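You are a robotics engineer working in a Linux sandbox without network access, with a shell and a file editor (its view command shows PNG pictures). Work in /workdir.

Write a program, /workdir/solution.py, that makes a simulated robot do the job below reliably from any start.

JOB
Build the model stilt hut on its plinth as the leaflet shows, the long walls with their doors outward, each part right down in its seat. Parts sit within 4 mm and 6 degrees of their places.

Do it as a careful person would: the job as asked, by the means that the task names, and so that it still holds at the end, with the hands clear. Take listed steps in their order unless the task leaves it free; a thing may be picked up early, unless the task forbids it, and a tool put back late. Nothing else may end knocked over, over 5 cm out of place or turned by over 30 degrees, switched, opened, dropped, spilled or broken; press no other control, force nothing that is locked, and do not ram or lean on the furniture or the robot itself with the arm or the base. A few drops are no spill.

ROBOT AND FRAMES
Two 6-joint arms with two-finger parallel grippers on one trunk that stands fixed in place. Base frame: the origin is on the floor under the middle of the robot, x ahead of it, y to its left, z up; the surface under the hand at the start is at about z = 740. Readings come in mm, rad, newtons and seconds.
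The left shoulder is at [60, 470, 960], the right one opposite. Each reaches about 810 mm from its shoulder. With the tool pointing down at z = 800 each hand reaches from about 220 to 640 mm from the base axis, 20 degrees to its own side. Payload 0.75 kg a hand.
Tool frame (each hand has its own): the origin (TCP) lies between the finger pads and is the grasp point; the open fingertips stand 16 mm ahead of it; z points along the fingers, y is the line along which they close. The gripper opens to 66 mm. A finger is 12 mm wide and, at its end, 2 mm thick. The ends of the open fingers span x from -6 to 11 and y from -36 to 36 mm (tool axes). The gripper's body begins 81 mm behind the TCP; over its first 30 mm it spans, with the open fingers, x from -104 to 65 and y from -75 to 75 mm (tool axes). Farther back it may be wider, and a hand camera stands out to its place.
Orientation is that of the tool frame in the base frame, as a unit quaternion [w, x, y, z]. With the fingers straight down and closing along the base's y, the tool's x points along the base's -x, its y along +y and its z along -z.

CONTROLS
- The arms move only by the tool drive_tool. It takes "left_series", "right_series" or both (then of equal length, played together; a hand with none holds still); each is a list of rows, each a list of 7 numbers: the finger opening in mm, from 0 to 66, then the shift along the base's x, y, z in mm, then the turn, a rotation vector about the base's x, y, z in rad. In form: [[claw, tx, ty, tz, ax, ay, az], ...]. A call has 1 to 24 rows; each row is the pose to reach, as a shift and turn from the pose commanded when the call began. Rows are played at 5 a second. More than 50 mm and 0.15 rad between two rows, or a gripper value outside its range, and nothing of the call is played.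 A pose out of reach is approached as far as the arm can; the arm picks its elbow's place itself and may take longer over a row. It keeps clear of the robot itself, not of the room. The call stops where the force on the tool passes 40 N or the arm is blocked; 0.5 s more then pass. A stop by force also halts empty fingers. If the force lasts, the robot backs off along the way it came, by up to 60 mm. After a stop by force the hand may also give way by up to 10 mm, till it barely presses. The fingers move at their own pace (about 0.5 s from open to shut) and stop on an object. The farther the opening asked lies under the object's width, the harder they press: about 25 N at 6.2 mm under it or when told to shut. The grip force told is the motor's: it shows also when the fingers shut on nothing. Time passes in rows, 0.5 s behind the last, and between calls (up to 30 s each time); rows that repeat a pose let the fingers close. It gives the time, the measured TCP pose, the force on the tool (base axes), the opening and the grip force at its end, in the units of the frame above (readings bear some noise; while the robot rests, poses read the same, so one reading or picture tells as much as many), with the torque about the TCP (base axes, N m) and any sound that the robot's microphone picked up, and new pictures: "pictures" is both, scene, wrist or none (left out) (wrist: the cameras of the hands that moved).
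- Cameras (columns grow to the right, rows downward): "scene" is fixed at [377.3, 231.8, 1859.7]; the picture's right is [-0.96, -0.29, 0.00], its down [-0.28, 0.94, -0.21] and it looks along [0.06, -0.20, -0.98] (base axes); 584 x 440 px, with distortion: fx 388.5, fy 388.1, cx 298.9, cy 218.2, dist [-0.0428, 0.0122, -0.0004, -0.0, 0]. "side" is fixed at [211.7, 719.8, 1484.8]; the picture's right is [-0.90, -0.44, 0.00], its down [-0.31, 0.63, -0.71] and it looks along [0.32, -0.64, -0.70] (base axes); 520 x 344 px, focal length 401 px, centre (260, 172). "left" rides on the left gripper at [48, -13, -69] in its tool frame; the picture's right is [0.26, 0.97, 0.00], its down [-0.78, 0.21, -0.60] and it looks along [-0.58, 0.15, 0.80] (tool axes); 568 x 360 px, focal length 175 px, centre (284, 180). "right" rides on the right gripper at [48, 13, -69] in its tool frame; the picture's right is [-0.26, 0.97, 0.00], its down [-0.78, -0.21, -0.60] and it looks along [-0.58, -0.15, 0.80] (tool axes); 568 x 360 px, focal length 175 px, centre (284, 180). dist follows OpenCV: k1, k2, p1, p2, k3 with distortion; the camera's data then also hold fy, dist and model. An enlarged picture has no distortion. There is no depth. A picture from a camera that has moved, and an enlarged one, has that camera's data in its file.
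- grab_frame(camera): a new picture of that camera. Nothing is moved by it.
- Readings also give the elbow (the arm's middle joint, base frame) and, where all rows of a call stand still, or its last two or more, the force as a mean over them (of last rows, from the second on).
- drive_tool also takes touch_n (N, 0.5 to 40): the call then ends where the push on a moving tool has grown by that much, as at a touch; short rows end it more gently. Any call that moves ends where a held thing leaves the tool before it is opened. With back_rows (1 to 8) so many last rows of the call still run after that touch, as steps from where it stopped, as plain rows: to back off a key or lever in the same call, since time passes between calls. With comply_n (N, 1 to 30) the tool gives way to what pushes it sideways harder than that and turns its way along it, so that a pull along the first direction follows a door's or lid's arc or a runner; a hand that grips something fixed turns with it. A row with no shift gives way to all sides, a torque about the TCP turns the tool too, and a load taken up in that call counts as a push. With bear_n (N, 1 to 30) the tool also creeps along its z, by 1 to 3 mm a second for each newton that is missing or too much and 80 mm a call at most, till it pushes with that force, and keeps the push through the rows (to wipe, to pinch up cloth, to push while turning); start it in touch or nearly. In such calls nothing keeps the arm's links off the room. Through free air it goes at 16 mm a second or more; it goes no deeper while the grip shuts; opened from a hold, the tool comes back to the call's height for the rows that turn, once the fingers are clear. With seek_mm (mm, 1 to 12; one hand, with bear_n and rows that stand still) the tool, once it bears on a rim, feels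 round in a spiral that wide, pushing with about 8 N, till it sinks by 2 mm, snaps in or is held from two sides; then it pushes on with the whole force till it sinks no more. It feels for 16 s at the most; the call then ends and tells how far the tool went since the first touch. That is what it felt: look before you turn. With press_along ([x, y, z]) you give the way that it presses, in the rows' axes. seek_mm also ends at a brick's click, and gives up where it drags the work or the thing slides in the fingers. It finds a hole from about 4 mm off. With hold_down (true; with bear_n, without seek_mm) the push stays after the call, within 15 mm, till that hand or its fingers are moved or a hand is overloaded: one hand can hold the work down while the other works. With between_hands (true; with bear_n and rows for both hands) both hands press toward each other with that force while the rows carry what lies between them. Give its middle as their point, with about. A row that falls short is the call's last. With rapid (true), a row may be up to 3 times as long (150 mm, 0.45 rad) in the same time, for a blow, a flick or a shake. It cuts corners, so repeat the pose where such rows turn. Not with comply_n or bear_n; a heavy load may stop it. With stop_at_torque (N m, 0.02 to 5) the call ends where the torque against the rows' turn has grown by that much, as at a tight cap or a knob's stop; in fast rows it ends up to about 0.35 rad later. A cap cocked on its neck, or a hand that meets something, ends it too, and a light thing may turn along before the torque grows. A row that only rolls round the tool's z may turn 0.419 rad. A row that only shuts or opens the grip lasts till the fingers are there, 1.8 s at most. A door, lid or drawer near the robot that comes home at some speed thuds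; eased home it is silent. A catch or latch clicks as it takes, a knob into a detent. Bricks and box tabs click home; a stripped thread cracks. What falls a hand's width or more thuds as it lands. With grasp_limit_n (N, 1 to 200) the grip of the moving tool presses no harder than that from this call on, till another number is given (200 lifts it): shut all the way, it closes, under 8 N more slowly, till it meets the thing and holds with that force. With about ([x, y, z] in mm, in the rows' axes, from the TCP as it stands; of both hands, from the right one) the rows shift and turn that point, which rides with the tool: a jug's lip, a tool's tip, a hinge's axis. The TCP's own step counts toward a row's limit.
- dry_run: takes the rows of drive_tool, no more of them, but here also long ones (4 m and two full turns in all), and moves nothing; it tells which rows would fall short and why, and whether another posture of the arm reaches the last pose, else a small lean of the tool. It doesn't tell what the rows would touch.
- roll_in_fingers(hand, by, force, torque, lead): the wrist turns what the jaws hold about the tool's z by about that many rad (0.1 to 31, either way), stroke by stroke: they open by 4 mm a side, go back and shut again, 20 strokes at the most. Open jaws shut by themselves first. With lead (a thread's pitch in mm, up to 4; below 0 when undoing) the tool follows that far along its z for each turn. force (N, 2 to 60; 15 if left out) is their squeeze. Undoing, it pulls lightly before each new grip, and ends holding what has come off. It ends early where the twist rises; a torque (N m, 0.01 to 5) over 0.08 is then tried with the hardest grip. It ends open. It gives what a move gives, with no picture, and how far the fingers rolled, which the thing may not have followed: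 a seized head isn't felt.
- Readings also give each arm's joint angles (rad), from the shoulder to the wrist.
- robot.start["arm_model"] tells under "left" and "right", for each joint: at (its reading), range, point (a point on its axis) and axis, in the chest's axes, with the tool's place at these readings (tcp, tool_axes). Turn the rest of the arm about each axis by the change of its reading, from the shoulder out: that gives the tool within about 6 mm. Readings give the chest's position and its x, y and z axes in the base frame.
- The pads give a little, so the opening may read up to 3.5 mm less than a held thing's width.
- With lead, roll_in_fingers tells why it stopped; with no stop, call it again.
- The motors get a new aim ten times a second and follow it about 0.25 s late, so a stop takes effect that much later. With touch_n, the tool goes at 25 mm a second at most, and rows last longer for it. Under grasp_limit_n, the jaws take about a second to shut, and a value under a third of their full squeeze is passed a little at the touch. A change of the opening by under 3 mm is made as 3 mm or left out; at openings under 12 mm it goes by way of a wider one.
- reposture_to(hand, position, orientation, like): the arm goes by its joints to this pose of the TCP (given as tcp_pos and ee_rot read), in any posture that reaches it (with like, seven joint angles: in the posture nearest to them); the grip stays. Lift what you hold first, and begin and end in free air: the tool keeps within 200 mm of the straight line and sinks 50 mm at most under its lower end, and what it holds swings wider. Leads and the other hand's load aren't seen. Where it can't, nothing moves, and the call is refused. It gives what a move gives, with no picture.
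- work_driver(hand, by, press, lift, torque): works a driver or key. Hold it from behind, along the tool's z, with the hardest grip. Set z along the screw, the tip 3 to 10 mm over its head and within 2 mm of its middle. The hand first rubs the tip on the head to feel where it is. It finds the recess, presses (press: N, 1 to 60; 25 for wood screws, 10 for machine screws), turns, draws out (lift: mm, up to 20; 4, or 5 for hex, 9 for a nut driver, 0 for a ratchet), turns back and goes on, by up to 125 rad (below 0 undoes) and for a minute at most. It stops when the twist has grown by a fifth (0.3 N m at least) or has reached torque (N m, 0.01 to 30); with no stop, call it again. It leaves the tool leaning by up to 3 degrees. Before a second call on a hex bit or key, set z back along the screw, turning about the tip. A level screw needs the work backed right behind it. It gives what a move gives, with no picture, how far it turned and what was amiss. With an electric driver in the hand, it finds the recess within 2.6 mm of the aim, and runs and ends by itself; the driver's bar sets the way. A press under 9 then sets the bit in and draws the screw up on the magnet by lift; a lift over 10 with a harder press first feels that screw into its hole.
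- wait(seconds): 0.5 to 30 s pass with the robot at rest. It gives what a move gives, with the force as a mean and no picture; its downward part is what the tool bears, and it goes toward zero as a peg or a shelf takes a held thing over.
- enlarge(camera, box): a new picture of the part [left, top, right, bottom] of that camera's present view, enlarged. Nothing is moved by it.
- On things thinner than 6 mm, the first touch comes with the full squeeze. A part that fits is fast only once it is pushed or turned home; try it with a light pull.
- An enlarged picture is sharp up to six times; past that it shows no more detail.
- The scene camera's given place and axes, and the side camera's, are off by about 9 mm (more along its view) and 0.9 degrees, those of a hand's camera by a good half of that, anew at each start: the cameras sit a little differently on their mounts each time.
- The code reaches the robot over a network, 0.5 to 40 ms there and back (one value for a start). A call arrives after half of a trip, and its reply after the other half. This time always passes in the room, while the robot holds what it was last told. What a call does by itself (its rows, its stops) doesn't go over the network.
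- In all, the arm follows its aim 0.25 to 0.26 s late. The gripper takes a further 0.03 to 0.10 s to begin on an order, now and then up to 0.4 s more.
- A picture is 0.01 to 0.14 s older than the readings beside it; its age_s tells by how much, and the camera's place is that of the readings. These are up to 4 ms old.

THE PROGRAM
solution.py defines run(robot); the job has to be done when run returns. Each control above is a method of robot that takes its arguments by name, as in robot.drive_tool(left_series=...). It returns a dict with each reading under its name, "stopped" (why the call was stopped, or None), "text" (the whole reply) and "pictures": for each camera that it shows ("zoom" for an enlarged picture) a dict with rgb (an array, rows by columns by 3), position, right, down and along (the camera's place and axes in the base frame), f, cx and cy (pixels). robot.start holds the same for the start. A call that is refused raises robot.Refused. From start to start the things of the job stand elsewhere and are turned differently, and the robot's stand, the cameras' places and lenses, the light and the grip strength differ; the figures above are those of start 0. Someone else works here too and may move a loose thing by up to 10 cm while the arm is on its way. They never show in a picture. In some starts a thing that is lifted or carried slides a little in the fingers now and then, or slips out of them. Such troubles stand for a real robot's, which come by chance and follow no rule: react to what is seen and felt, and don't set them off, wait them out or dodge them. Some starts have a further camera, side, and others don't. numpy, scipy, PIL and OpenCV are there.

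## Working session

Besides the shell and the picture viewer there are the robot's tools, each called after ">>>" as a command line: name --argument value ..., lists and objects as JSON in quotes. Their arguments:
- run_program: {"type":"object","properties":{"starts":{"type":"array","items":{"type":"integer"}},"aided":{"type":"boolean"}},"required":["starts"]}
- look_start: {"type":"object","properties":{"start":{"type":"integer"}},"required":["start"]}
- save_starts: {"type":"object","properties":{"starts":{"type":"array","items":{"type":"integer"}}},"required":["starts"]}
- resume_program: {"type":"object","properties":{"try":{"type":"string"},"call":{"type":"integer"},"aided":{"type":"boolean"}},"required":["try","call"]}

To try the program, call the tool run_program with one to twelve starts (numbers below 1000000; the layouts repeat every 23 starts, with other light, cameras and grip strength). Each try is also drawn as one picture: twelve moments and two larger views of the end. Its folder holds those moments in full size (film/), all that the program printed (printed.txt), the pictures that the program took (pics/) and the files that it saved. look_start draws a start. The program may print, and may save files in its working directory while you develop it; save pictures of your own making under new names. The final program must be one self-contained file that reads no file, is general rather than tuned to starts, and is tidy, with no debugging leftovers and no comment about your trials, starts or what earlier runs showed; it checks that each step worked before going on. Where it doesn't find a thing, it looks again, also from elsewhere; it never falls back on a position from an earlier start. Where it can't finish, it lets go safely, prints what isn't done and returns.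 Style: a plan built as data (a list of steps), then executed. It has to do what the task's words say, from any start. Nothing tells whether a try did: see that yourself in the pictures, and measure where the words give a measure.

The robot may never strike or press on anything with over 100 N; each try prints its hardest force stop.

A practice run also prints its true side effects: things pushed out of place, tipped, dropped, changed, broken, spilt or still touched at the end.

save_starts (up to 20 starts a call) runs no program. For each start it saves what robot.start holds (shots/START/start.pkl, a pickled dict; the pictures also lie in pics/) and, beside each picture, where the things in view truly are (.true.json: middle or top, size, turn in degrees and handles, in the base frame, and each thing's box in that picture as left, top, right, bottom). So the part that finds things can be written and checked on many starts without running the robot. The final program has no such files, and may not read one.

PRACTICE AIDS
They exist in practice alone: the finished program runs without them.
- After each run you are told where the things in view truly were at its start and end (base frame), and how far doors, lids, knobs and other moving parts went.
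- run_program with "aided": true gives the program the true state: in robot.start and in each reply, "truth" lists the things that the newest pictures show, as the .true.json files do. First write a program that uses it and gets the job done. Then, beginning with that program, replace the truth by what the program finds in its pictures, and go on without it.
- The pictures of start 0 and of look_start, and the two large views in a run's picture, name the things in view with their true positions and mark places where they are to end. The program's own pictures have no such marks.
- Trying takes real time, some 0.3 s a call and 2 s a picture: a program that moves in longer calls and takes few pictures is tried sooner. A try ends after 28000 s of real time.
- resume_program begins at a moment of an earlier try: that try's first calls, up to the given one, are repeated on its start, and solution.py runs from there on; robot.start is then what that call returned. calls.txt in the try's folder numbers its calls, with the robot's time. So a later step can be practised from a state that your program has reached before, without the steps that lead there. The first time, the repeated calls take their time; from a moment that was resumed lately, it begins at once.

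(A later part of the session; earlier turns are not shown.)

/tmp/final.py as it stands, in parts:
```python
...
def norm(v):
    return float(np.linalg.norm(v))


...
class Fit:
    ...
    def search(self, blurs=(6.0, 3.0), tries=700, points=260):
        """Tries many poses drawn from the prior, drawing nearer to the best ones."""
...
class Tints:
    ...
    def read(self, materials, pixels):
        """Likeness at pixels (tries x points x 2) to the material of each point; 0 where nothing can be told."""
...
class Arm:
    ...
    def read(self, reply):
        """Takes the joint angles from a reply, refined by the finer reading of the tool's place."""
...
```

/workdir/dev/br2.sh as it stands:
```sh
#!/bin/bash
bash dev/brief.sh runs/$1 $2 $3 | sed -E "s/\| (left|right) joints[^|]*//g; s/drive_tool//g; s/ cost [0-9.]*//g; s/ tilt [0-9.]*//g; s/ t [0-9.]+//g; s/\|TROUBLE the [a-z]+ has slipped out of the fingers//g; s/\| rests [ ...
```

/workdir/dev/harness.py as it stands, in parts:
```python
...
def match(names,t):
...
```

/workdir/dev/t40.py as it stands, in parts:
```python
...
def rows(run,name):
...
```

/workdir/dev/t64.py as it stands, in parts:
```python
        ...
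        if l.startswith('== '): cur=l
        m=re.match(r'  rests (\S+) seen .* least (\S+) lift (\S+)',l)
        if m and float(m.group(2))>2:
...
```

>>> run_program --starts '[256,258,260,262,263,267,268,269,270,271,273,275]'

```text
start 256: the program ran to its end; ended at 1069 s after 1032 calls; force stops 0; side effects: none; picture: runs/083_start256/film.png
truly, at the start (base frame, mm): hut plinth middle [469.0, -38.0, 755.0], turned -88.0 degrees; dark stilt middle [329.0, 251.0, 782.0], turned -89.0 degrees; dark stilt middle [330.0, 205.0, 782.0], turned -89.0 degrees; dark stilt middle [331.0, 159.0, 782.0], turned -89.0 degrees; dark stilt middle [332.0, 113.0, 782.0], turned -89.0 degrees; dark beam middle [469.0, 227.0, 754.0], turned 90.0 degrees; deck board middle [630.0, 312.0, 747.0], turned 18.0 degrees; long wall middle [295.0, -250.0, 768.0], turned -68.0 degrees; white end wall middle [514.0, -228.0, 764.0], turned -112.0 degrees; roof half middle [287.0, -75.0, 762.0], turned -20.0 degrees; white railing middle [419.0, -314.0, 756.0], turned -66.0 degrees; dark beam middle [272.0, 209.0, 754.0], turned -174.0 degrees; deck board middle [420.0, 366.0, 747.0], turned 84.0 degrees; long wall middle [396.0, -230.0, 768.0], turned -16.0 degrees; white end wall middle [581.0, -276.0, 764.0], turned -105.0 degrees; roof half middle [438.0, -412.0, 762.0], turned -51.0 degrees
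truly, at the end (base frame, mm): hut plinth middle [469.0, -38.0, 755.0], turned -88.0 degrees; dark stilt middle [453.0, 8.0, 784.0], turned -12.0 degrees; dark stilt middle [456.0, -76.0, 784.0], turned 168.0 degrees; dark stilt middle [537.0, 11.0, 784.0], turned -165.0 degrees; dark stilt middle [540.0, -72.0, 784.0], turned -119.0 degrees; dark beam middle [499.0, -74.0, 826.0], turned 92.0 degrees; deck board middle [469.0, -33.0, 833.0], turned -87.0 degrees; long wall middle [470.0, -33.0, 862.0], turned -88.0 degrees; white end wall middle [498.0, -74.0, 858.0], turned -88.0 degrees; roof half middle [496.0, -3.0, 906.0], turned -87.0 degrees; white railing middle [501.0, -111.0, 850.0], turned 93.0 degrees; dark beam middle [495.0, 10.0, 826.0], turned 92.0 degrees; deck board middle [526.0, -31.0, 833.0], turned 93.0 degrees; long wall middle [524.0, -31.0, 862.0], turned 93.0 degrees; white end wall middle [495.0, 10.0, 858.0], turned -88.0 degrees; roof half middle [498.0, -60.0, 906.0], turned 92.0 degrees

start 258: the program ran to its end; ended at 1248 s after 1186 calls; force stops 0; side effects: none; picture: runs/083_start258/film.png
truly, at the start (base frame, mm): hut plinth middle [531.0, 44.0, 755.0], turned -93.0 degrees; dark stilt middle [347.0, 324.0, 782.0], turned -96.0 degrees; dark stilt middle [342.0, 278.0, 782.0], turned -96.0 degrees; dark stilt middle [338.0, 233.0, 782.0], turned -96.0 degrees; dark stilt middle [333.0, 187.0, 782.0], turned -96.0 degrees; dark beam middle [522.0, 235.0, 754.0], turned -51.0 degrees; deck board middle [623.0, 494.0, 747.0], turned 69.0 degrees; long wall middle [344.0, -233.0, 768.0], turned -95.0 degrees; white end wall middle [507.0, -139.0, 764.0], turned -71.0 degrees; roof half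 middle [338.0, -74.0, 762.0], turned 102.0 degrees; white railing middle [643.0, -389.0, 756.0], turned -43.0 degrees; dark beam middle [355.0, 42.0, 754.0], turned -45.0 degrees; deck board middle [489.0, 436.0, 747.0], turned -94.0 degrees; long wall middle [451.0, -160.0, 768.0], turned -84.0 degrees; white end wall middle [400.0, -224.0, 764.0], turned 84.0 degrees; roof half middle [677.0, -249.0, 762.0], turned -86.0 degrees
truly, at the end (base frame, mm): hut plinth middle [532.0, 43.0, 755.0], turned -93.0 degrees; dark stilt middle [604.0, 86.0, 784.0], turned -18.0 degrees; dark stilt middle [516.0, 7.0, 784.0], turned -18.0 degrees; dark stilt middle [520.0, 91.0, 784.0], turned 162.0 degrees; dark stilt middle [600.0, 2.0, 784.0], turned -152.0 degrees; dark beam middle [562.0, 89.0, 826.0], turned -93.0 degrees; deck board middle [532.0, 48.0, 833.0], turned -93.0 degrees; long wall middle [534.0, 48.0, 862.0], turned -92.0 degrees; white end wall middle [559.0, 5.0, 858.0], turned -92.0 degrees; roof half middle [562.0, 76.0, 906.0], turned 88.0 degrees; white railing middle [564.0, 126.0, 850.0], turned -93.0 degrees; deck board middle [589.0, 45.0, 833.0], turned 87.0 degrees; long wall middle [587.0, 46.0, 862.0], turned 88.0 degrees; white end wall middle [562.0, 89.0, 858.0], turned 88.0 degrees; roof half middle [559.0, 19.0, 906.0], turned -92.0 degrees; white railing middle [556.0, -32.0, 850.0], turned 86.0 degrees

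start 260: the program ran to its end; ended at 1146 s after 1131 calls; force stops 0; side effects: none; picture: runs/083_start260/film.png
truly, at the start (base frame, mm): hut plinth middle [492.0, 90.0, 755.0], turned -88.0 degrees; dark stilt middle [339.0, 299.0, 782.0], turned -91.0 degrees; dark stilt middle [338.0, 253.0, 782.0], turned -91.0 degrees; dark stilt middle [337.0, 207.0, 782.0], turned -91.0 degrees; dark stilt middle [336.0, 161.0, 782.0], turned -91.0 degrees; dark beam middle [435.0, 254.0, 754.0], turned -90.0 degrees; deck board middle [613.0, 409.0, 747.0], turned -161.0 degrees; long wall middle [322.0, -176.0, 768.0], turned 96.0 degrees; white end wall middle [452.0, -69.0, 764.0], turned -107.0 degrees; roof half middle [540.0, -147.0, 762.0], turned -83.0 degrees; white railing middle [346.0, -4.0, 756.0], turned 0.0 degrees; dark beam middle [454.0, 306.0, 754.0], turned -103.0 degrees; deck board middle [369.0, 484.0, 747.0], turned 88.0 degrees; long wall middle [277.0, -24.0, 768.0], turned -81.0 degrees; white end wall middle [427.0, -120.0, 764.0], turned -103.0 degrees; roof half middle [559.0, -257.0, 762.0], turned -162.0 degrees
truly, at the end (base frame, mm): hut plinth middle [492.0, 90.0, 755.0], turned -88.0 degrees; dark stilt middle [476.0, 137.0, 784.0], turned 33.0 degrees; dark stilt middle [479.0, 53.0, 784.0], turned 150.0 degrees; dark stilt middle [560.0, 139.0, 784.0], turned -178.0 degrees; dark stilt middle [563.0, 55.0, 784.0], turned -180.0 degrees; dark beam middle [521.0, 54.0, 826.0], turned 92.0 degrees; deck board middle [491.0, 95.0, 833.0], turned 92.0 degrees; long wall middle [547.0, 96.0, 862.0], turned 91.0 degrees; white end wall middle [521.0, 53.0, 858.0], turned -87.0 degrees; roof half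 middle [521.0, 66.0, 906.0], turned -88.0 degrees; white railing middle [522.0, 17.0, 850.0], turned 92.0 degrees; dark beam middle [519.0, 137.0, 826.0], turned 92.0 degrees; deck board middle [548.0, 96.0, 833.0], turned 92.0 degrees; long wall middle [493.0, 94.0, 862.0], turned -89.0 degrees; white end wall middle [519.0, 137.0, 858.0], turned 93.0 degrees; roof half middle [519.0, 124.0, 906.0], turned 91.0 degrees

start 262: the program ran to its end; ended at 1232 s after 1186 calls; force stops 0; side effects: none; picture: runs/083_start262/film.png
truly, at the start (base frame, mm): hut plinth middle [577.0, -20.0, 755.0], turned -90.0 degrees; dark stilt middle [399.0, 255.0, 782.0], turned -97.0 degrees; dark stilt middle [393.0, 209.0, 782.0], turned -97.0 degrees; dark stilt middle [387.0, 164.0, 782.0], turned -97.0 degrees; dark stilt middle [381.0, 118.0, 782.0], turned -97.0 degrees; dark beam middle [402.0, -38.0, 754.0], turned -152.0 degrees; deck board middle [698.0, 241.0, 747.0], turned -168.0 degrees; long wall middle [404.0, -246.0, 768.0], turned -74.0 degrees; white end wall middle [673.0, -226.0, 764.0], turned -42.0 degrees; roof half middle [558.0, -403.0, 762.0], turned -144.0 degrees; white railing middle [455.0, -320.0, 756.0], turned -3.0 degrees; dark beam middle [523.0, 293.0, 754.0], turned 155.0 degrees; deck board middle [671.0, 400.0, 747.0], turned -35.0 degrees; long wall middle [507.0, -238.0, 768.0], turned -109.0 degrees; white end wall middle [575.0, -269.0, 764.0], turned -144.0 degrees; roof half middle [673.0, -363.0, 762.0], turned -5.0 degrees
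truly, at the end (base frame, mm): hut plinth middle [539.0, -24.0, 755.0], turned -86.0 degrees; dark stilt middle [521.0, 22.0, 784.0], turned 171.0 degrees; dark stilt middle [527.0, -62.0, 784.0], turned 170.0 degrees; dark stilt middle [605.0, 27.0, 784.0], turned -162.0 degrees; dark stilt middle [610.0, -57.0, 784.0], turned -131.0 degrees; dark beam middle [569.0, -59.0, 826.0], turned 94.0 degrees; deck board middle [538.0, -19.0, 833.0], turned 94.0 degrees; long wall middle [593.0, -15.0, 862.0], turned 94.0 degrees; white end wall middle [564.0, 24.0, 858.0], turned -87.0 degrees; roof half middle [569.0, -46.0, 906.0], turned -86.0 degrees; white railing middle [560.0, 62.0, 850.0], turned -86.0 degrees; dark beam middle [563.0, 25.0, 826.0], turned -86.0 degrees; deck board middle [595.0, -15.0, 833.0], turned -86.0 degrees; long wall middle [540.0, -19.0, 862.0], turned -86.0 degrees; white end wall middle [570.0, -59.0, 858.0], turned -87.0 degrees; roof half middle [565.0, 11.0, 906.0], turned 94.0 degrees

start 263: the program ran to its end; ended at 1264 s after 1250 calls; force stops 0; side effects: none; picture: runs/083_start263/film.png
truly, at the start (base frame, mm): hut plinth middle [546.0, -50.0, 755.0], turned -85.0 degrees; dark stilt middle [378.0, 205.0, 782.0], turned -88.0 degrees; dark stilt middle [380.0, 159.0, 782.0], turned -88.0 degrees; dark stilt middle [381.0, 113.0, 782.0], turned -88.0 degrees; dark stilt middle [383.0, 67.0, 782.0], turned -88.0 degrees; dark beam middle [607.0, 391.0, 754.0], turned 34.0 degrees; deck board middle [521.0, 198.0, 747.0], turned -12.0 degrees; long wall middle [330.0, -351.0, 768.0], turned 76.0 degrees; white end wall middle [462.0, -252.0, 764.0], turned 163.0 degrees; roof half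 middle [360.0, -83.0, 762.0], turned 102.0 degrees; white railing middle [462.0, -443.0, 756.0], turned -95.0 degrees; dark beam middle [350.0, -4.0, 754.0], turned -108.0 degrees; deck board middle [477.0, 397.0, 747.0], turned 91.0 degrees; long wall middle [386.0, -231.0, 768.0], turned -82.0 degrees; white end wall middle [566.0, -239.0, 764.0], turned -127.0 degrees; roof half middle [598.0, -336.0, 762.0], turned -131.0 degrees
truly, at the end (base frame, mm): hut plinth middle [511.0, -60.0, 755.0], turned -80.0 degrees; dark stilt middle [571.0, -1.0, 784.0], turned -21.0 degrees; dark stilt middle [488.0, -16.0, 784.0], turned -172.0 degrees; dark stilt middle [503.0, -99.0, 784.0], turned -65.0 degrees; dark stilt middle [586.0, -83.0, 784.0], turned -109.0 degrees; dark beam middle [530.0, -8.0, 826.0], turned 100.0 degrees; deck board middle [509.0, -54.0, 833.0], turned -80.0 degrees; long wall middle [564.0, -44.0, 862.0], turned 100.0 degrees; white end wall middle [544.0, -90.0, 858.0], turned 100.0 degrees; roof half middle [543.0, -77.0, 906.0], turned -80.0 degrees; white railing middle [551.0, -127.0, 850.0], turned -81.0 degrees; dark beam middle [545.0, -91.0, 826.0], turned -80.0 degrees; deck board middle [566.0, -45.0, 833.0], turned 100.0 degrees; long wall middle [511.0, -54.0, 862.0], turned -80.0 degrees; white end wall middle [531.0, -8.0, 858.0], turned -80.0 degrees; roof half middle [533.0, -21.0, 906.0], turned -80.0 degrees
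seat part 17 (boat): the boat isn't where it was

start 267: the program ran to its end; ended at 1108 s after 1104 calls; force stops 0; side effects: none; picture: runs/083_start267/film.png
truly, at the start (base frame, mm): hut plinth middle [477.0, -70.0, 755.0], turned -90.0 degrees; dark stilt middle [323.0, 202.0, 782.0], turned -95.0 degrees; dark stilt middle [319.0, 156.0, 782.0], turned -95.0 degrees; dark stilt middle [315.0, 110.0, 782.0], turned -95.0 degrees; dark stilt middle [311.0, 64.0, 782.0], turned -95.0 degrees; dark beam middle [461.0, 115.0, 754.0], turned 83.0 degrees; deck board middle [668.0, 231.0, 747.0], turned -2.0 degrees; long wall middle [339.0, -317.0, 768.0], turned 90.0 degrees; white end wall middle [396.0, -207.0, 764.0], turned -98.0 degrees; roof half middle [557.0, -243.0, 762.0], turned -89.0 degrees; white railing middle [675.0, -449.0, 756.0], turned 32.0 degrees; dark beam middle [300.0, -117.0, 754.0], turned -89.0 degrees; deck board middle [426.0, 374.0, 747.0], turned -130.0 degrees; long wall middle [291.0, -252.0, 768.0], turned -101.0 degrees; white end wall middle [404.0, -239.0, 764.0], turned -91.0 degrees; roof half middle [664.0, -327.0, 762.0], turned 90.0 degrees
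truly, at the end (base frame, mm): hut plinth middle [478.0, -70.0, 755.0], turned -90.0 degrees; dark stilt middle [463.0, -23.0, 784.0], turned 1.0 degrees; dark stilt middle [463.0, -107.0, 784.0], turned -179.0 degrees; dark stilt middle [547.0, -23.0, 784.0], turned -124.0 degrees; dark stilt middle [547.0, -107.0, 784.0], turned -78.0 degrees; dark beam middle [505.0, -107.0, 826.0], turned -90.0 degrees; deck board middle [477.0, -65.0, 833.0], turned -90.0 degrees; long wall middle [479.0, -65.0, 862.0], turned -90.0 degrees; white end wall middle [506.0, -107.0, 858.0], turned 90.0 degrees; roof half middle [506.0, -93.0, 906.0], turned -90.0 degrees; white railing middle [506.0, -144.0, 850.0], turned 90.0 degrees; dark beam middle [505.0, -23.0, 826.0], turned 90.0 degrees; deck board middle [534.0, -65.0, 833.0], turned -90.0 degrees; long wall middle [533.0, -64.0, 862.0], turned 90.0 degrees; white end wall middle [505.0, -23.0, 858.0], turned -89.0 degrees; roof half middle [506.0, -36.0, 906.0], turned 90.0 degrees
seat part 8 (deck): the deck has slipped out of the fingers
seat part 8 (deck): the deck has slipped out of the fingers

start 268: the program ran to its end; ended at 1302 s after 1199 calls; force stops 0; side effects: none; picture: runs/083_start268/film.png
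truly, at the start (base frame, mm): hut plinth middle [485.0, -102.0, 755.0], turned -92.0 degrees; dark stilt middle [310.0, 170.0, 782.0], turned -96.0 degrees; dark stilt middle [305.0, 124.0, 782.0], turned -96.0 degrees; dark stilt middle [300.0, 78.0, 782.0], turned -96.0 degrees; dark stilt middle [295.0, 33.0, 782.0], turned -96.0 degrees; dark beam middle [450.0, 64.0, 754.0], turned -88.0 degrees; deck board middle [501.0, 150.0, 747.0], turned 6.0 degrees; long wall middle [327.0, -279.0, 768.0], turned 103.0 degrees; white end wall middle [473.0, -327.0, 764.0], turned 176.0 degrees; roof half middle [405.0, -617.0, 762.0], turned -28.0 degrees; white railing middle [463.0, -426.0, 756.0], turned -90.0 degrees; dark beam middle [280.0, -89.0, 754.0], turned 5.0 degrees; deck board middle [445.0, 301.0, 747.0], turned 141.0 degrees; long wall middle [413.0, -335.0, 768.0], turned -75.0 degrees; white end wall middle [422.0, -495.0, 764.0], turned 46.0 degrees; roof half middle [624.0, -428.0, 762.0], turned 96.0 degrees
truly, at the end (base frame, mm): hut plinth middle [449.0, -85.0, 755.0], turned -89.0 degrees; dark stilt middle [434.0, -38.0, 784.0], turned 165.0 degrees; dark stilt middle [436.0, -122.0, 784.0], turned 180.0 degrees; dark stilt middle [518.0, -36.0, 784.0], turned -103.0 degrees; dark stilt middle [520.0, -120.0, 784.0], turned -136.0 degrees; dark beam middle [476.0, -37.0, 826.0], turned -89.0 degrees; deck board middle [449.0, -79.0, 833.0], turned -89.0 degrees; long wall middle [451.0, -79.0, 862.0], turned -89.0 degrees; white end wall middle [476.0, -36.0, 858.0], turned 91.0 degrees; roof half middle [478.0, -107.0, 906.0], turned 91.0 degrees; white railing middle [479.0, -158.0, 850.0], turned -89.0 degrees; dark beam middle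 [478.0, -121.0, 826.0], turned 91.0 degrees; deck board middle [506.0, -78.0, 833.0], turned 91.0 degrees; long wall middle [504.0, -78.0, 862.0], turned 91.0 degrees; white end wall middle [478.0, -121.0, 858.0], turned -89.0 degrees; roof half middle [477.0, -50.0, 906.0], turned 91.0 degrees
draw the plinth within reach: the flag hasn't stayed where it was put

start 269: the program ran to its end; ended at 1014 s after 950 calls; force stops 0; side effects: none; picture: runs/083_start269/film.png
truly, at the start (base frame, mm): hut plinth middle [419.0, 25.0, 755.0], turned -167.0 degrees; dark stilt middle [315.0, 321.0, 782.0], turned -90.0 degrees; dark stilt middle [315.0, 275.0, 782.0], turned -90.0 degrees; dark stilt middle [315.0, 229.0, 782.0], turned -90.0 degrees; dark stilt middle [315.0, 183.0, 782.0], turned -90.0 degrees; dark beam middle [419.0, 223.0, 754.0], turned 90.0 degrees; deck board middle [461.0, 328.0, 747.0], turned -11.0 degrees; long wall middle [292.0, -187.0, 768.0], turned -82.0 degrees; white end wall middle [422.0, -146.0, 764.0], turned -78.0 degrees; roof half middle [551.0, -188.0, 762.0], turned 126.0 degrees; white railing middle [475.0, -428.0, 756.0], turned -179.0 degrees; dark beam middle [665.0, 325.0, 754.0], turned -166.0 degrees; deck board middle [481.0, 461.0, 747.0], turned -34.0 degrees; long wall middle [370.0, -179.0, 768.0], turned 95.0 degrees; white end wall middle [383.0, -303.0, 764.0], turned -124.0 degrees; roof half middle [557.0, -308.0, 762.0], turned 69.0 degrees
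truly, at the end (base frame, mm): hut plinth middle [419.0, 25.0, 755.0], turned -167.0 degrees; dark stilt middle [380.0, 31.0, 784.0], turned 118.0 degrees; dark stilt middle [399.0, -51.0, 784.0], turned 148.0 degrees; dark stilt middle [462.0, 50.0, 784.0], turned 163.0 degrees; dark stilt middle [480.0, -32.0, 784.0], turned 178.0 degrees; dark beam middle [472.0, 9.0, 826.0], turned -167.0 degrees; deck board middle [424.0, 28.0, 833.0], turned -167.0 degrees; long wall middle [437.0, -26.0, 862.0], turned 13.0 degrees; white end wall middle [389.0, -9.0, 858.0], turned 13.0 degrees; roof half middle [403.0, -6.0, 906.0], turned -166.0 degrees; white railing middle [354.0, -18.0, 850.0], turned -167.0 degrees; dark beam middle [390.0, -9.0, 826.0], turned -167.0 degrees; deck board middle [437.0, -28.0, 833.0], turned 13.0 degrees; long wall middle [424.0, 26.0, 862.0], turned -167.0 degrees; white end wall middle [472.0, 9.0, 858.0], turned 13.0 degrees; roof half middle [458.0, 7.0, 906.0], turned -167.0 degrees

start 270: the program ran to its end; ended at 1096 s after 1082 calls; force stops 0; side effects: none; picture: runs/083_start270/film.png
truly, at the start (base frame, mm): hut plinth middle [477.0, 76.0, 755.0], turned 175.0 degrees; dark stilt middle [321.0, 310.0, 782.0], turned -91.0 degrees; dark stilt middle [320.0, 264.0, 782.0], turned -91.0 degrees; dark stilt middle [319.0, 218.0, 782.0], turned -91.0 degrees; dark stilt middle [319.0, 172.0, 782.0], turned -91.0 degrees; dark beam middle [437.0, 333.0, 754.0], turned -89.0 degrees; deck board middle [508.0, 429.0, 747.0], turned -4.0 degrees; long wall middle [305.0, -127.0, 768.0], turned -76.0 degrees; white end wall middle [424.0, -95.0, 764.0], turned -41.0 degrees; roof half middle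 [290.0, 7.0, 762.0], turned -75.0 degrees; white railing middle [451.0, -388.0, 756.0], turned -169.0 degrees; dark beam middle [269.0, 261.0, 754.0], turned 2.0 degrees; deck board middle [425.0, 559.0, 747.0], turned 40.0 degrees; long wall middle [363.0, -145.0, 768.0], turned 81.0 degrees; white end wall middle [519.0, -135.0, 764.0], turned 80.0 degrees; roof half middle [551.0, -246.0, 762.0], turned -10.0 degrees
truly, at the end (base frame, mm): hut plinth middle [477.0, 76.0, 755.0], turned 175.0 degrees; dark stilt middle [435.0, 10.0, 784.0], turned 141.0 degrees; dark stilt middle [442.0, 94.0, 784.0], turned 26.0 degrees; dark stilt middle [519.0, 3.0, 784.0], turned 175.0 degrees; dark stilt middle [526.0, 87.0, 784.0], turned -171.0 degrees; dark beam middle [522.0, 45.0, 826.0], turned 175.0 degrees; deck board middle [478.0, 20.0, 833.0], turned 175.0 degrees; long wall middle [479.0, 22.0, 862.0], turned -5.0 degrees; white end wall middle [439.0, 52.0, 858.0], turned -5.0 degrees; roof half middle [452.0, 51.0, 906.0], turned -4.0 degrees; white railing middle [402.0, 55.0, 850.0], turned -5.0 degrees; dark beam middle [439.0, 52.0, 826.0], turned 175.0 degrees; deck board middle [483.0, 76.0, 833.0], turned 175.0 degrees; long wall middle [482.0, 75.0, 862.0], turned 175.0 degrees; white end wall middle [523.0, 45.0, 858.0], turned 176.0 degrees; roof half middle [509.0, 46.0, 906.0], turned -4.0 degrees
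seat part 8 (deck): the deck has slipped out of the fingers

start 271: the program ran to its end; ended at 1191 s after 1133 calls; force stops 0; side effects: none; picture: runs/083_start271/film.png
truly, at the start (base frame, mm): hut plinth middle [458.0, 73.0, 755.0], turned -90.0 degrees; dark stilt middle [290.0, 380.0, 782.0], turned -93.0 degrees; dark stilt middle [287.0, 334.0, 782.0], turned -93.0 degrees; dark stilt middle [285.0, 288.0, 782.0], turned -93.0 degrees; dark stilt middle [282.0, 242.0, 782.0], turned -93.0 degrees; dark beam middle [410.0, 253.0, 754.0], turned -125.0 degrees; deck board middle [464.0, 371.0, 747.0], turned 1.0 degrees; long wall middle [318.0, -60.0, 768.0], turned -81.0 degrees; white end wall middle [431.0, -85.0, 764.0], turned 109.0 degrees; roof half middle [542.0, -124.0, 762.0], turned -91.0 degrees; white railing middle [474.0, -240.0, 756.0], turned -102.0 degrees; dark beam middle [299.0, 522.0, 754.0], turned -23.0 degrees; deck board middle [564.0, 494.0, 747.0], turned 167.0 degrees; long wall middle [369.0, -115.0, 768.0], turned -91.0 degrees; white end wall middle [448.0, -179.0, 764.0], turned 178.0 degrees; roof half middle [616.0, -228.0, 762.0], turned 129.0 degrees
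truly, at the end (base frame, mm): hut plinth middle [459.0, 73.0, 755.0], turned -90.0 degrees; dark stilt middle [444.0, 120.0, 784.0], turned 15.0 degrees; dark stilt middle [445.0, 36.0, 784.0], turned 135.0 degrees; dark stilt middle [528.0, 120.0, 784.0], turned 166.0 degrees; dark stilt middle [528.0, 36.0, 784.0], turned 167.0 degrees; dark beam middle [486.0, 119.0, 826.0], turned -90.0 degrees; deck board middle [516.0, 78.0, 833.0], turned 90.0 degrees; long wall middle [514.0, 77.0, 862.0], turned 90.0 degrees; roof half middle [487.0, 48.0, 906.0], turned -90.0 degrees; white railing middle [487.0, 156.0, 850.0], turned -89.0 degrees; dark beam middle [487.0, 35.0, 826.0], turned 90.0 degrees; deck board middle [458.0, 77.0, 833.0], turned 90.0 degrees; long wall middle [460.0, 77.0, 862.0], turned -89.0 degrees; white end wall middle [487.0, 35.0, 858.0], turned 90.0 degrees; roof half middle [487.0, 105.0, 906.0], turned 91.0 degrees; white railing middle [488.0, -2.0, 850.0], turned 91.0 degrees
seat part 14 (railing): there is no room to set the railing down as it is held
seat part 16 (roof): the roof isn't where it was

start 273: the program ran to its end; ended at 1136 s after 1123 calls; force stops 0; side effects: none; picture: runs/083_start273/film.png
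truly, at the start (base frame, mm): hut plinth middle [484.0, 24.0, 755.0], turned -89.0 degrees; dark stilt middle [292.0, 340.0, 782.0], turned -93.0 degrees; dark stilt middle [290.0, 294.0, 782.0], turned -93.0 degrees; dark stilt middle [288.0, 248.0, 782.0], turned -93.0 degrees; dark stilt middle [285.0, 202.0, 782.0], turned -93.0 degrees; dark beam middle [399.0, 328.0, 754.0], turned 130.0 degrees; deck board middle [633.0, 306.0, 747.0], turned 177.0 degrees; long wall middle [301.0, -237.0, 768.0], turned -81.0 degrees; white end wall middle [520.0, -171.0, 764.0], turned -89.0 degrees; roof half middle [546.0, -384.0, 762.0], turned 123.0 degrees; white railing middle [456.0, -278.0, 756.0], turned 123.0 degrees; dark beam middle [314.0, 38.0, 754.0], turned -9.0 degrees; deck board middle [490.0, 453.0, 747.0], turned -12.0 degrees; long wall middle [357.0, -184.0, 768.0], turned 78.0 degrees; white end wall middle [359.0, -271.0, 764.0], turned 109.0 degrees; roof half middle [416.0, -435.0, 762.0], turned -94.0 degrees
truly, at the end (base frame, mm): hut plinth middle [484.0, 24.0, 755.0], turned -89.0 degrees; dark stilt middle [555.0, -11.0, 784.0], turned -11.0 degrees; dark stilt middle [469.0, 71.0, 784.0], turned 35.0 degrees; dark stilt middle [471.0, -13.0, 784.0], turned 169.0 degrees; dark stilt middle [553.0, 73.0, 784.0], turned 169.0 degrees; dark beam middle [513.0, -12.0, 826.0], turned 92.0 degrees; deck board middle [483.0, 30.0, 833.0], turned 92.0 degrees; long wall middle [538.0, 31.0, 862.0], turned 92.0 degrees; white end wall middle [510.0, 73.0, 858.0], turned 92.0 degrees; roof half middle [513.0, 2.0, 906.0], turned 92.0 degrees; white railing middle [510.0, 110.0, 850.0], turned -89.0 degrees; dark beam middle [511.0, 72.0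, 826.0], turned 92.0 degrees; deck board middle [541.0, 31.0, 833.0], turned 92.0 degrees; long wall middle [485.0, 30.0, 862.0], turned -88.0 degrees; white end wall middle [513.0, -12.0, 858.0], turned -89.0 degrees; roof half middle [511.0, 59.0, 906.0], turned -89.0 degrees

start 275: the program ran to its end; ended at 1364 s after 1331 calls; force stops 0; side effects: none; picture: runs/083_start275/film.png
truly, at the start (base frame, mm): hut plinth middle [581.0, -11.0, 755.0], turned -105.0 degrees; dark stilt middle [393.0, 280.0, 782.0], turned -92.0 degrees; dark stilt middle [391.0, 234.0, 782.0], turned -92.0 degrees; dark stilt middle [390.0, 188.0, 782.0], turned -92.0 degrees; dark stilt middle [388.0, 143.0, 782.0], turned -92.0 degrees; dark beam middle [551.0, 153.0, 754.0], turned -95.0 degrees; deck board middle [583.0, 291.0, 747.0], turned 180.0 degrees; long wall middle [385.0, -215.0, 768.0], turned -76.0 degrees; white end wall middle [561.0, -172.0, 764.0], turned -108.0 degrees; roof half middle [395.0, 54.0, 762.0], turned 161.0 degrees; white railing middle [408.0, -346.0, 756.0], turned 111.0 degrees; dark beam middle [531.0, 210.0, 754.0], turned -81.0 degrees; deck board middle [569.0, 415.0, 747.0], turned 29.0 degrees; long wall middle [462.0, -222.0, 768.0], turned -93.0 degrees; white end wall middle [423.0, -114.0, 764.0], turned 28.0 degrees; roof half middle [670.0, -325.0, 762.0], turned 89.0 degrees
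truly, at the end (base frame, mm): hut plinth middle [546.0, -23.0, 755.0], turned -102.0 degrees; dark stilt middle [524.0, -57.0, 784.0], turned -26.0 degrees; dark stilt middle [541.0, 26.0, 784.0], turned 171.0 degrees; dark stilt middle [624.0, 9.0, 784.0], turned -144.0 degrees; dark stilt middle [607.0, -74.0, 784.0], turned -148.0 degrees; dark beam middle [583.0, 17.0, 826.0], turned -102.0 degrees; deck board middle [602.0, -30.0, 833.0], turned -102.0 degrees; long wall middle [601.0, -29.0, 862.0], turned 78.0 degrees; white end wall middle [565.0, -66.0, 858.0], turned -102.0 degrees; roof half middle [580.0, 4.0, 906.0], turned 79.0 degrees; white railing middle [590.0, 53.0, 850.0], turned -101.0 degrees; dark beam middle [566.0, -65.0, 826.0], turned -102.0 degrees; deck board middle [546.0, -18.0, 833.0], turned 78.0 degrees; long wall middle [548.0, -19.0, 862.0], turned -101.0 degrees; white end wall middle [583.0, 17.0, 858.0], turned 78.0 degrees; roof half middle [569.0, -52.0, 906.0], turned -101.0 degrees
```

```bash
cd /workdir; for s in 267 270; do echo ---- $s; awk '/^STEP 13/,/^STEP 14/' runs/083_start$s/log.txt | grep "^==\|TROUBLE\|gripped\|in hand\|rests\|^!\|^deck\|lower" | cut -c1-200; done; echo; for d in runs/081* runs/083*; do awk '/^STEP 13/,/^STEP 14/' $d/log.txt | grep "^== [fb]\|gripped\|in hand\|rests" | awk '/^==/{p=1;n=0} p&&n<3{print; n++} /rests .* seen/{print}' | cut -c1-110 | tr '\n' '|' | sed -E 's/ +/ /g; s/== (front|back) deck board (left|right) cost [0-9.]+//g; s/seen .* least/least/; s/ t [0-9.]+//g'; echo; done
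```

```text
---- 267
== front deck board left cost 4.65 tilt 32.0 at [27.14  0.   16.17]   t 451.7
  lower 4.53 [-0.94 -0.55  2.23] [-0.86 -0.47 -0.73] [-8.9  5.8  3.9] None
  lower -0.0 [ 0.48 -1.65  0.67] [-0.92 -1.   -1.11] [ 1.2 -1.6  3.7] None
  gripped 54.9 56.3 [ 0.76  1.37 -0.03 -0.02  0.02  0.01]
! call 460 drive_tool 'stopped in row 5 (left hand): the held thing left the tool; the commanded pose is now the measured one' | left joints allow a turn about the tool's z of: [0.524, -5.411] / stopp
TROUBLE the deck has slipped out of the fingers
deck [(1.9, 655, 224, 748, 0, 'r'), (1.89, 655, 224, 748, 0, 'r'), (1.79, 653, 225, 748, 164, 'r')]
== front deck board left cost 4.92 tilt 32.0 at [27.14  0.   16.17]   t 478.4
  lower 2.85 [-0.16  0.36  2.57] [-0.64  0.05 -0.6 ] [-7.5  4.3  4.9] None
  lower -0.0 [-0.61  1.07 -1.29] [-0.38  0.16 -0.49] [-11.    5.    4.9] None
  gripped 55.0 56.3 [-0.64 -0.12  0.78 -0.01  0.   -0.  ]
! call 496 drive_tool 'stopped in row 5 (left hand): the held thing left the tool; the commanded pose is now the measured one' | left joints allow a turn about the tool's z of: [0.524, -5.411] / stopp
TROUBLE the deck has slipped out of the fingers
deck [(1.9, 647, 221, 748, 0, 'r'), (1.89, 647, 221, 748, 0, 'r'), (1.78, 646, 221, 748, 164, 'r')]
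== front deck board left cost 4.92 tilt 32.0 at [-23.74   0.    18.66]   t 509.9
  lower 3.77 [-0.04  0.49  3.94] [1.06 0.6  0.6 ] [-6.3  3.4  4.9] None
  lower 0.77 [-0.1   0.29  1.07] [0.99 0.62 0.67] [-7.5  3.8  3.7] None
  lower -0.73 [ 0.03  0.38 -0.25] [0.99 0.55 0.67] [-6.8  4.   4.1] None
  gripped 55.0 56.3 [ 0.35 -0.32  0.86 -0.01  0.01  0.  ]
  in hand [ 0.41 -0.19  0.57 -0.81 -0.19 -0.52]
  in hand [ 0.41 -0.19  0.58 -0.86 -0.17 -0.53]
  lower 0.81 [ 0.37 -2.36  2.27] [-0.68  0.57 -0.41] [ 18.  -17.9  -0.7] None
  lower -0.69 [ 0.11 -1.69  2.13] [-0.81  0.66 -0.21] [ 17.5 -16.5   0.1] None
  lower -2.19 [ 0.74 -2.63 -0.9 ] [-1.13  0.07 -0.32] [ 15.7 -15.9   0.1] None
  in hand [ 0.78 -0.11  1.71 -0.84 -3.14 -0.5 ]
  rests 11.12 seen [[2.5, 1.6, 9.9], [2.3, 1.0, 15.8]] least 7.08 lift 11.2
  in hand [ 0.89 -0.07  1.91 -0.93 -3.95 -0.4 ]
  in hand [ 0.86 -0.08  1.92 -0.87 -4.02 -0.42]
  lower -0.0 [-0.9   0.42 -2.2 ] [ 0.38  0.79 -0.11] [ 0.   0.  -0.1] None
  in hand [ 0.72 -0.07  1.9  -0.8  -3.92 -0.41]
  rests 10.46 seen [[-0.6, -0.1, 11.0], [-0.6, -0.6, 10.2]] least 6.78 lift 11.2
---- 270
== back deck board left cost 3.56 tilt 23.0 at [ 4.97  0.   16.96]   t 440.5
  lower 4.49 [0.49 0.43 4.16] [-0.7  -0.32  0.27] [-5.5  0.7  3.8] None
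  lower 1.18 [-0.25  0.04  0.3 ] [-0.85 -0.12  0.21] [-6.2  0.6  3.2] None
  gripped 54.7 56.3 [-0.03  0.11 -0.13  0.02 -0.01  0.  ]
! call 461 drive_tool 'stopped in row 4 (left hand): the held thing left the tool; the commanded pose is now the measured one' | left joints allow a turn about the tool's z of: [2.967, -2.967] / stopp
TROUBLE the deck has slipped out of the fingers
deck [(1.9, 511, 420, 748, 0, 'r'), (1.9, 511, 420, 748, 0, 'r'), (1.76, 511, 418, 750, 2, 'T')]
== back deck board left cost 3.56 tilt 23.0 at [-4.97  0.   16.96]   t 467.5
  lower 3.72 [ 2.93 -0.61  5.43] [-1.13 -0.3   0.25] [ 0.9 -0.8  4.1] None
  lower 0.72 [ 0.35 -0.31  0.63] [-1.01  0.44  0.17] [-12.5   1.2   3. ] None
  gripped 54.7 56.3 [-0.08  0.2  -0.71  0.02  0.01  0.01]
  in hand [-0.04 -0.02 -0.1   0.41 -0.04 -0.23]
  in hand [ 0.03 -0.   -0.02  0.56 -0.06 -0.23]
  lower 1.02 [-0.69  1.05 -0.76] [ 0.11 -0.15  0.16] [-5.7  8.4  1.3] None
  lower -0.19 [-0.6   1.   -0.49] [ 0.16 -0.16  0.2 ] [-6.7  8.1  1.7] None
  in hand [ 0.09 -0.    0.11  0.59 -0.19 -0.25]
  rests 9.92 seen [[-0.5, 0.8, 9.9], [-0.5, 0.6, 9.8]] least 5.42 lift 10.42

 tilt 23.0 at [ 4.97 0. 16.96]| gripped 54.9 56.3 [ 1.04 1.82 0.27 0. -0.01 0. ]| in hand [-1.52 0.1 0.59 0.24 0.18 -0.13]| rests 13.12 least 6.4 lift 11.2|
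 tilt 23.0 at [11.88 0. 18.8 ]| gripped 55.0 56.3 [ 1.23 0.36 1.43 0. 0.01 -0. ]| in hand [-0.06 -0.22 0.33 0.16 0.08 -0.02]| rests 13.48 least 7.97 lift 11.2|
 tilt 40.0 at [-24.81 0. 18.18]| gripped 55.0 56.3 [ 1.25 -0.68 1.38 -0. -0.01 -0. ]| in hand [ 0.07 -0.11 0.08 -0. -0.14 -0.33]| rests 12.47 least 8.15 lift 11.2|
 tilt 23.0 at [-4.97 0. 16.96]| gripped 55.0 56.3 [ 0.8 0.2 0.29 0.02 0. -0.01]| in hand [-0.29 -0.13 -0.19 -0.05 0.11 -0.65]| rests 11.71 least 5.74 lift 10.74|
 tilt 40.0 at [14.21 0. 18.18]| gripped 54.9 56.3 [ 0.47 0.44 1.91 0.01 -0.02 0. ]| in hand [-0.15 -0.11 0.44 0.06 0.01 0.36]| rests 12.4 least 8.05 lift 11.2|
 tilt 12.0 at [-14.22 0. 17.4 ]| gripped 54.9 56.3 [ 0.55 0.37 0.92 0.01 -0.02 0. ]| in hand [-0.19 -0.05 -0.14 -0.21 -0. -0.02]| rests 11.41 least 6.92 lift 11.2|
 tilt 23.0 at [33.08 0. 18.8 ]| gripped 55.2 56.3 [ 1.74 0.43 0.59 0. -0. -0. ]| in hand [ 0.18 -0.13 -2.88 -0.09 -4.38 -0.1 ]| rests 10.07 least 7.43 lift 11.2|
 tilt 40.0 at [-27.87 0. 15.16]| gripped 54.6 56.3 [ 0.08 0.81 0.13 -0.01 -0. 0. ]| in hand [ 0.3 0.06 -0.26 0.72 -0.17 0.45]| rests 12.3 least 6.28 lift 11.2|
 tilt 46.0 at [-4.37 0. 17.6 ]| gripped 54.7 56.3 [ 0.26 -0.26 -0.23 0.01 -0.02 0.01]| in hand [ 0.39 0.06 -0.14 0.22 -0.4 0.3 ]| rests 11.94 least 5.9 lift 10.9|
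 tilt 40.0 at [-38.47 0. 15.16]| gripped 54.7 56.3 [ 1.05 -0.67 0.54 -0.01 0.01 -0. ]| in hand [ 0.32 0.04 -0.33 0.31 -0.06 0.4 ]| rests 10.91 least 5.44 lift 10.44|
 tilt 40.0 at [27.87 0. 15.16]| gripped 54.7 56.3 [-0.71 1.35 0.29 0. -0. -0. ]| in hand [ 1.85 0. -7.11 -0.27 -13.34 0.05]| rests 9.55 least 4.15 lift 9.15|

 tilt 23.0 at [-22.48 0. 18.8 ]| gripped 55.0 56.3 [-1.01 -0.54 1.09 0.01 0.01 0. ]| in hand [ 0.46 0.26 0.76 -0.02 0.08 0.4 ]| rests 10.9 least 7.58 lift 11.2|
 tilt 32.0 at [-16.54 0. 16.17]| gripped 54.7 56.3 [-0.19 -1.45 -0.28 0.01 -0.02 0.01]| in hand [ 0.44 0.01 -0.11 0.02 0.14 -0.06]| rests 12.75 least 5.89 lift 10.89|
 tilt 12.0 at [ 0.29 0. 18.38]| gripped 54.8 56.3 [ 0.33 -0.46 1.24 -0. -0.01 -0. ]| in hand [ 1.76 0.17 0.57 0.01 -0.18 -0. ]| rests 12.38 least 8.14 lift 11.2|
 tilt 40.0 at [24.81 0. 18.18]| gripped 54.7 56.3 [ 0.73 -0.38 0.2 -0.01 -0.02 0. ]| in hand [-0.94 0.14 1.43 0.45 0.36 -0.62]| rests 10.1 least 7.7 lift 11.2|
 tilt 40.0 at [14.21 0. 18.18]| gripped 54.9 56.3 [ 1.18 -0.67 1.03 0.01 0. 0. ]| in hand [-0.84 -0.02 0.51 -0.03 0.18 0.14]| rests 12.58 least 8.02 lift 11.2|
 tilt 32.0 at [27.14 0. 16.17]| gripped 54.9 56.3 [ 0.76 1.37 -0.03 -0.02 0.02 0.01]| tilt 32.0 at [27.14 0. 16.17]| gripped 55.0 56.3 [-0.64 -0.12 0.78 -0.01 0. -0. ]| tilt 32.0 at [-23.74 0. 18.66]| gripped 55.0 56.3 [ 0.35 -0.32 0.86 -0.01 0.01 0. ]| in hand [ 0.41 -0.19 0.57 -0.81 -0.19 -0.52]| rests 11.12 least 6.78 lift 11.2|
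 tilt 40.0 at [-6.99 0. 18.18]| gripped 55.0 56.3 [1.33 0.03 0.73 0.02 0. 0. ]| in hand [-0.38 -0.04 0.32 -0.16 0.13 0.65]| rests 12.99 least 7.83 lift 11.2|
 tilt 12.0 at [-3.62 0. 17.4 ]| gripped 54.9 56.3 [ 0.17 0.45 0.06 0.01 -0.02 -0. ]| in hand [-0.09 -0.15 -0.12 0.16 0.26 -0.52]| rests 13.16 least 6.14 lift 11.14|
 tilt 23.0 at [ 4.97 0. 16.96]| gripped 54.7 56.3 [-0.03 0.11 -0.13 0.02 -0.01 0. ]| tilt 23.0 at [-4.97 0. 16.96]| gripped 54.7 56.3 [-0.08 0.2 -0.71 0.02 0.01 0.01]| in hand [-0.04 -0.02 -0.1 0.41 -0.04 -0.23]| rests 9.92 least 5.42 lift 10.42|
 tilt 12.0 at [-0.29 0. 18.38]| gripped 54.9 56.3 [-1.11 -0.71 1.01 0.01 0.01 -0. ]| in hand [-1.02 -0.15 0.08 -0.08 -0.07 0.04]| rests 12.96 least 7.15 lift 11.2|
 tilt 23.0 at [-1.28 0. 18.8 ]| gripped 55.0 56.3 [ 0.89 -0.13 1.79 -0.01 0. 0.01]| in hand [ 1.52 -0.06 0.37 -0.67 -0.23 0.11]| rests 10.57 least 7.97 lift 11.2|
 tilt 32.0 at [-13.14 0. 18.66]| gripped 54.9 56.3 [ 0.44 0.36 1.79 -0.02 -0. -0.01]| in hand [ 0.55 0.02 0.34 -0.25 -0.11 -0.34]| rests 12.65 least 8.2 lift 11.2|
```

```bash
cd /workdir; cat > dev/t66.py <<'E'
import glob,re,collections
import numpy as np
P=collections.Counter(); S=collections.Counter(); D=collections.Counter(); rows=[]
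for f in sorted(glob.glob('runs/0[5-9]*/log.txt')):
    L=open(f).read().split('\n'); run=f.split('/')[1]
    if L[0].startswith('resumed'): continue
    step=0; cur=None; first=False
    for l in L:
        if l.startswith('STEP'): step=int(l.split()[1])
        m=re.match(r'== (.*?) (left|right) cost',l)
        if m and 'HAUL' not in l and 'RAKE' not in l:
            k=re.sub(r'(front|back|left|right|RELAY|long|half|board) ?','',m.group(1)).strip().replace('end wall','end').replace('flagpole','flag')
            if k=='deck' and step==13 and 'RELAY' not in l: k='deck2' + ('new' if run>'081' else 'old')
            cur=k; curl=l
        if l.startswith('  gripped') and cur: P[cur]+=1; first=True
        if 'left the tool' in l and cur: S[cur]+=1; rows.append((run,cur,re.search(r'in row \d+',l).group(0),curl[-75:]))
        if l.startswith('  in hand') and first:
            first=False; v=np.array(l[l.index('[')+1:l.index(']')].split(),float)
            if np.linalg.norm(v[:3])>3.5 and 'LEANED' not in curl: D[cur]+=1
for k in P: print(k,P[k],'slips',S[k],'slides',D[k])
for r in rows:
    if 'deck' in r[1]: print(r)
E
python3 dev/t66.py
```

```text
stairs 137 slips 1 slides 10
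flag 114 slips 0 slides 0
stilt 368 slips 0 slides 2
beam 241 slips 1 slides 2
deck 133 slips 2 slides 4
deck2old 72 slips 2 slides 4
wall 210 slips 2 slides 12
end 212 slips 0 slides 11
railing 216 slips 5 slides 2
roof 213 slips 6 slides 12
boat 100 slips 0 slides 0
deck2new 26 slips 3 slides 1
('051_start104', 'deck', 'in row 4', '= back deck board left cost 2.22 tilt 32.0 at [16.54  0.   16.17]   t 500.0')
('061_start139', 'deck2old', 'in row 8', '= back deck board left cost 3.83 tilt 23.0 at [11.88  0.   18.8 ]   t 634.9')
('065_start175', 'deck', 'in row 10', '= back deck board left cost 4.56 tilt 51.0 at [26.16  0.   16.98]   t 430.5')
('065_start177', 'deck2old', 'in row 12', ' front deck board left cost 2.99 tilt 12.0 at [ 3.62  0.   17.4 ]   t 417.2')
('083_start267', 'deck2new', 'in row 5', ' front deck board left cost 4.65 tilt 32.0 at [27.14  0.   16.17]   t 451.7')
('083_start267', 'deck2new', 'in row 5', ' front deck board left cost 4.92 tilt 32.0 at [27.14  0.   16.17]   t 478.4')
('083_start270', 'deck2new', 'in row 4', '= back deck board left cost 3.56 tilt 23.0 at [ 4.97  0.   16.96]   t 440.5')
```

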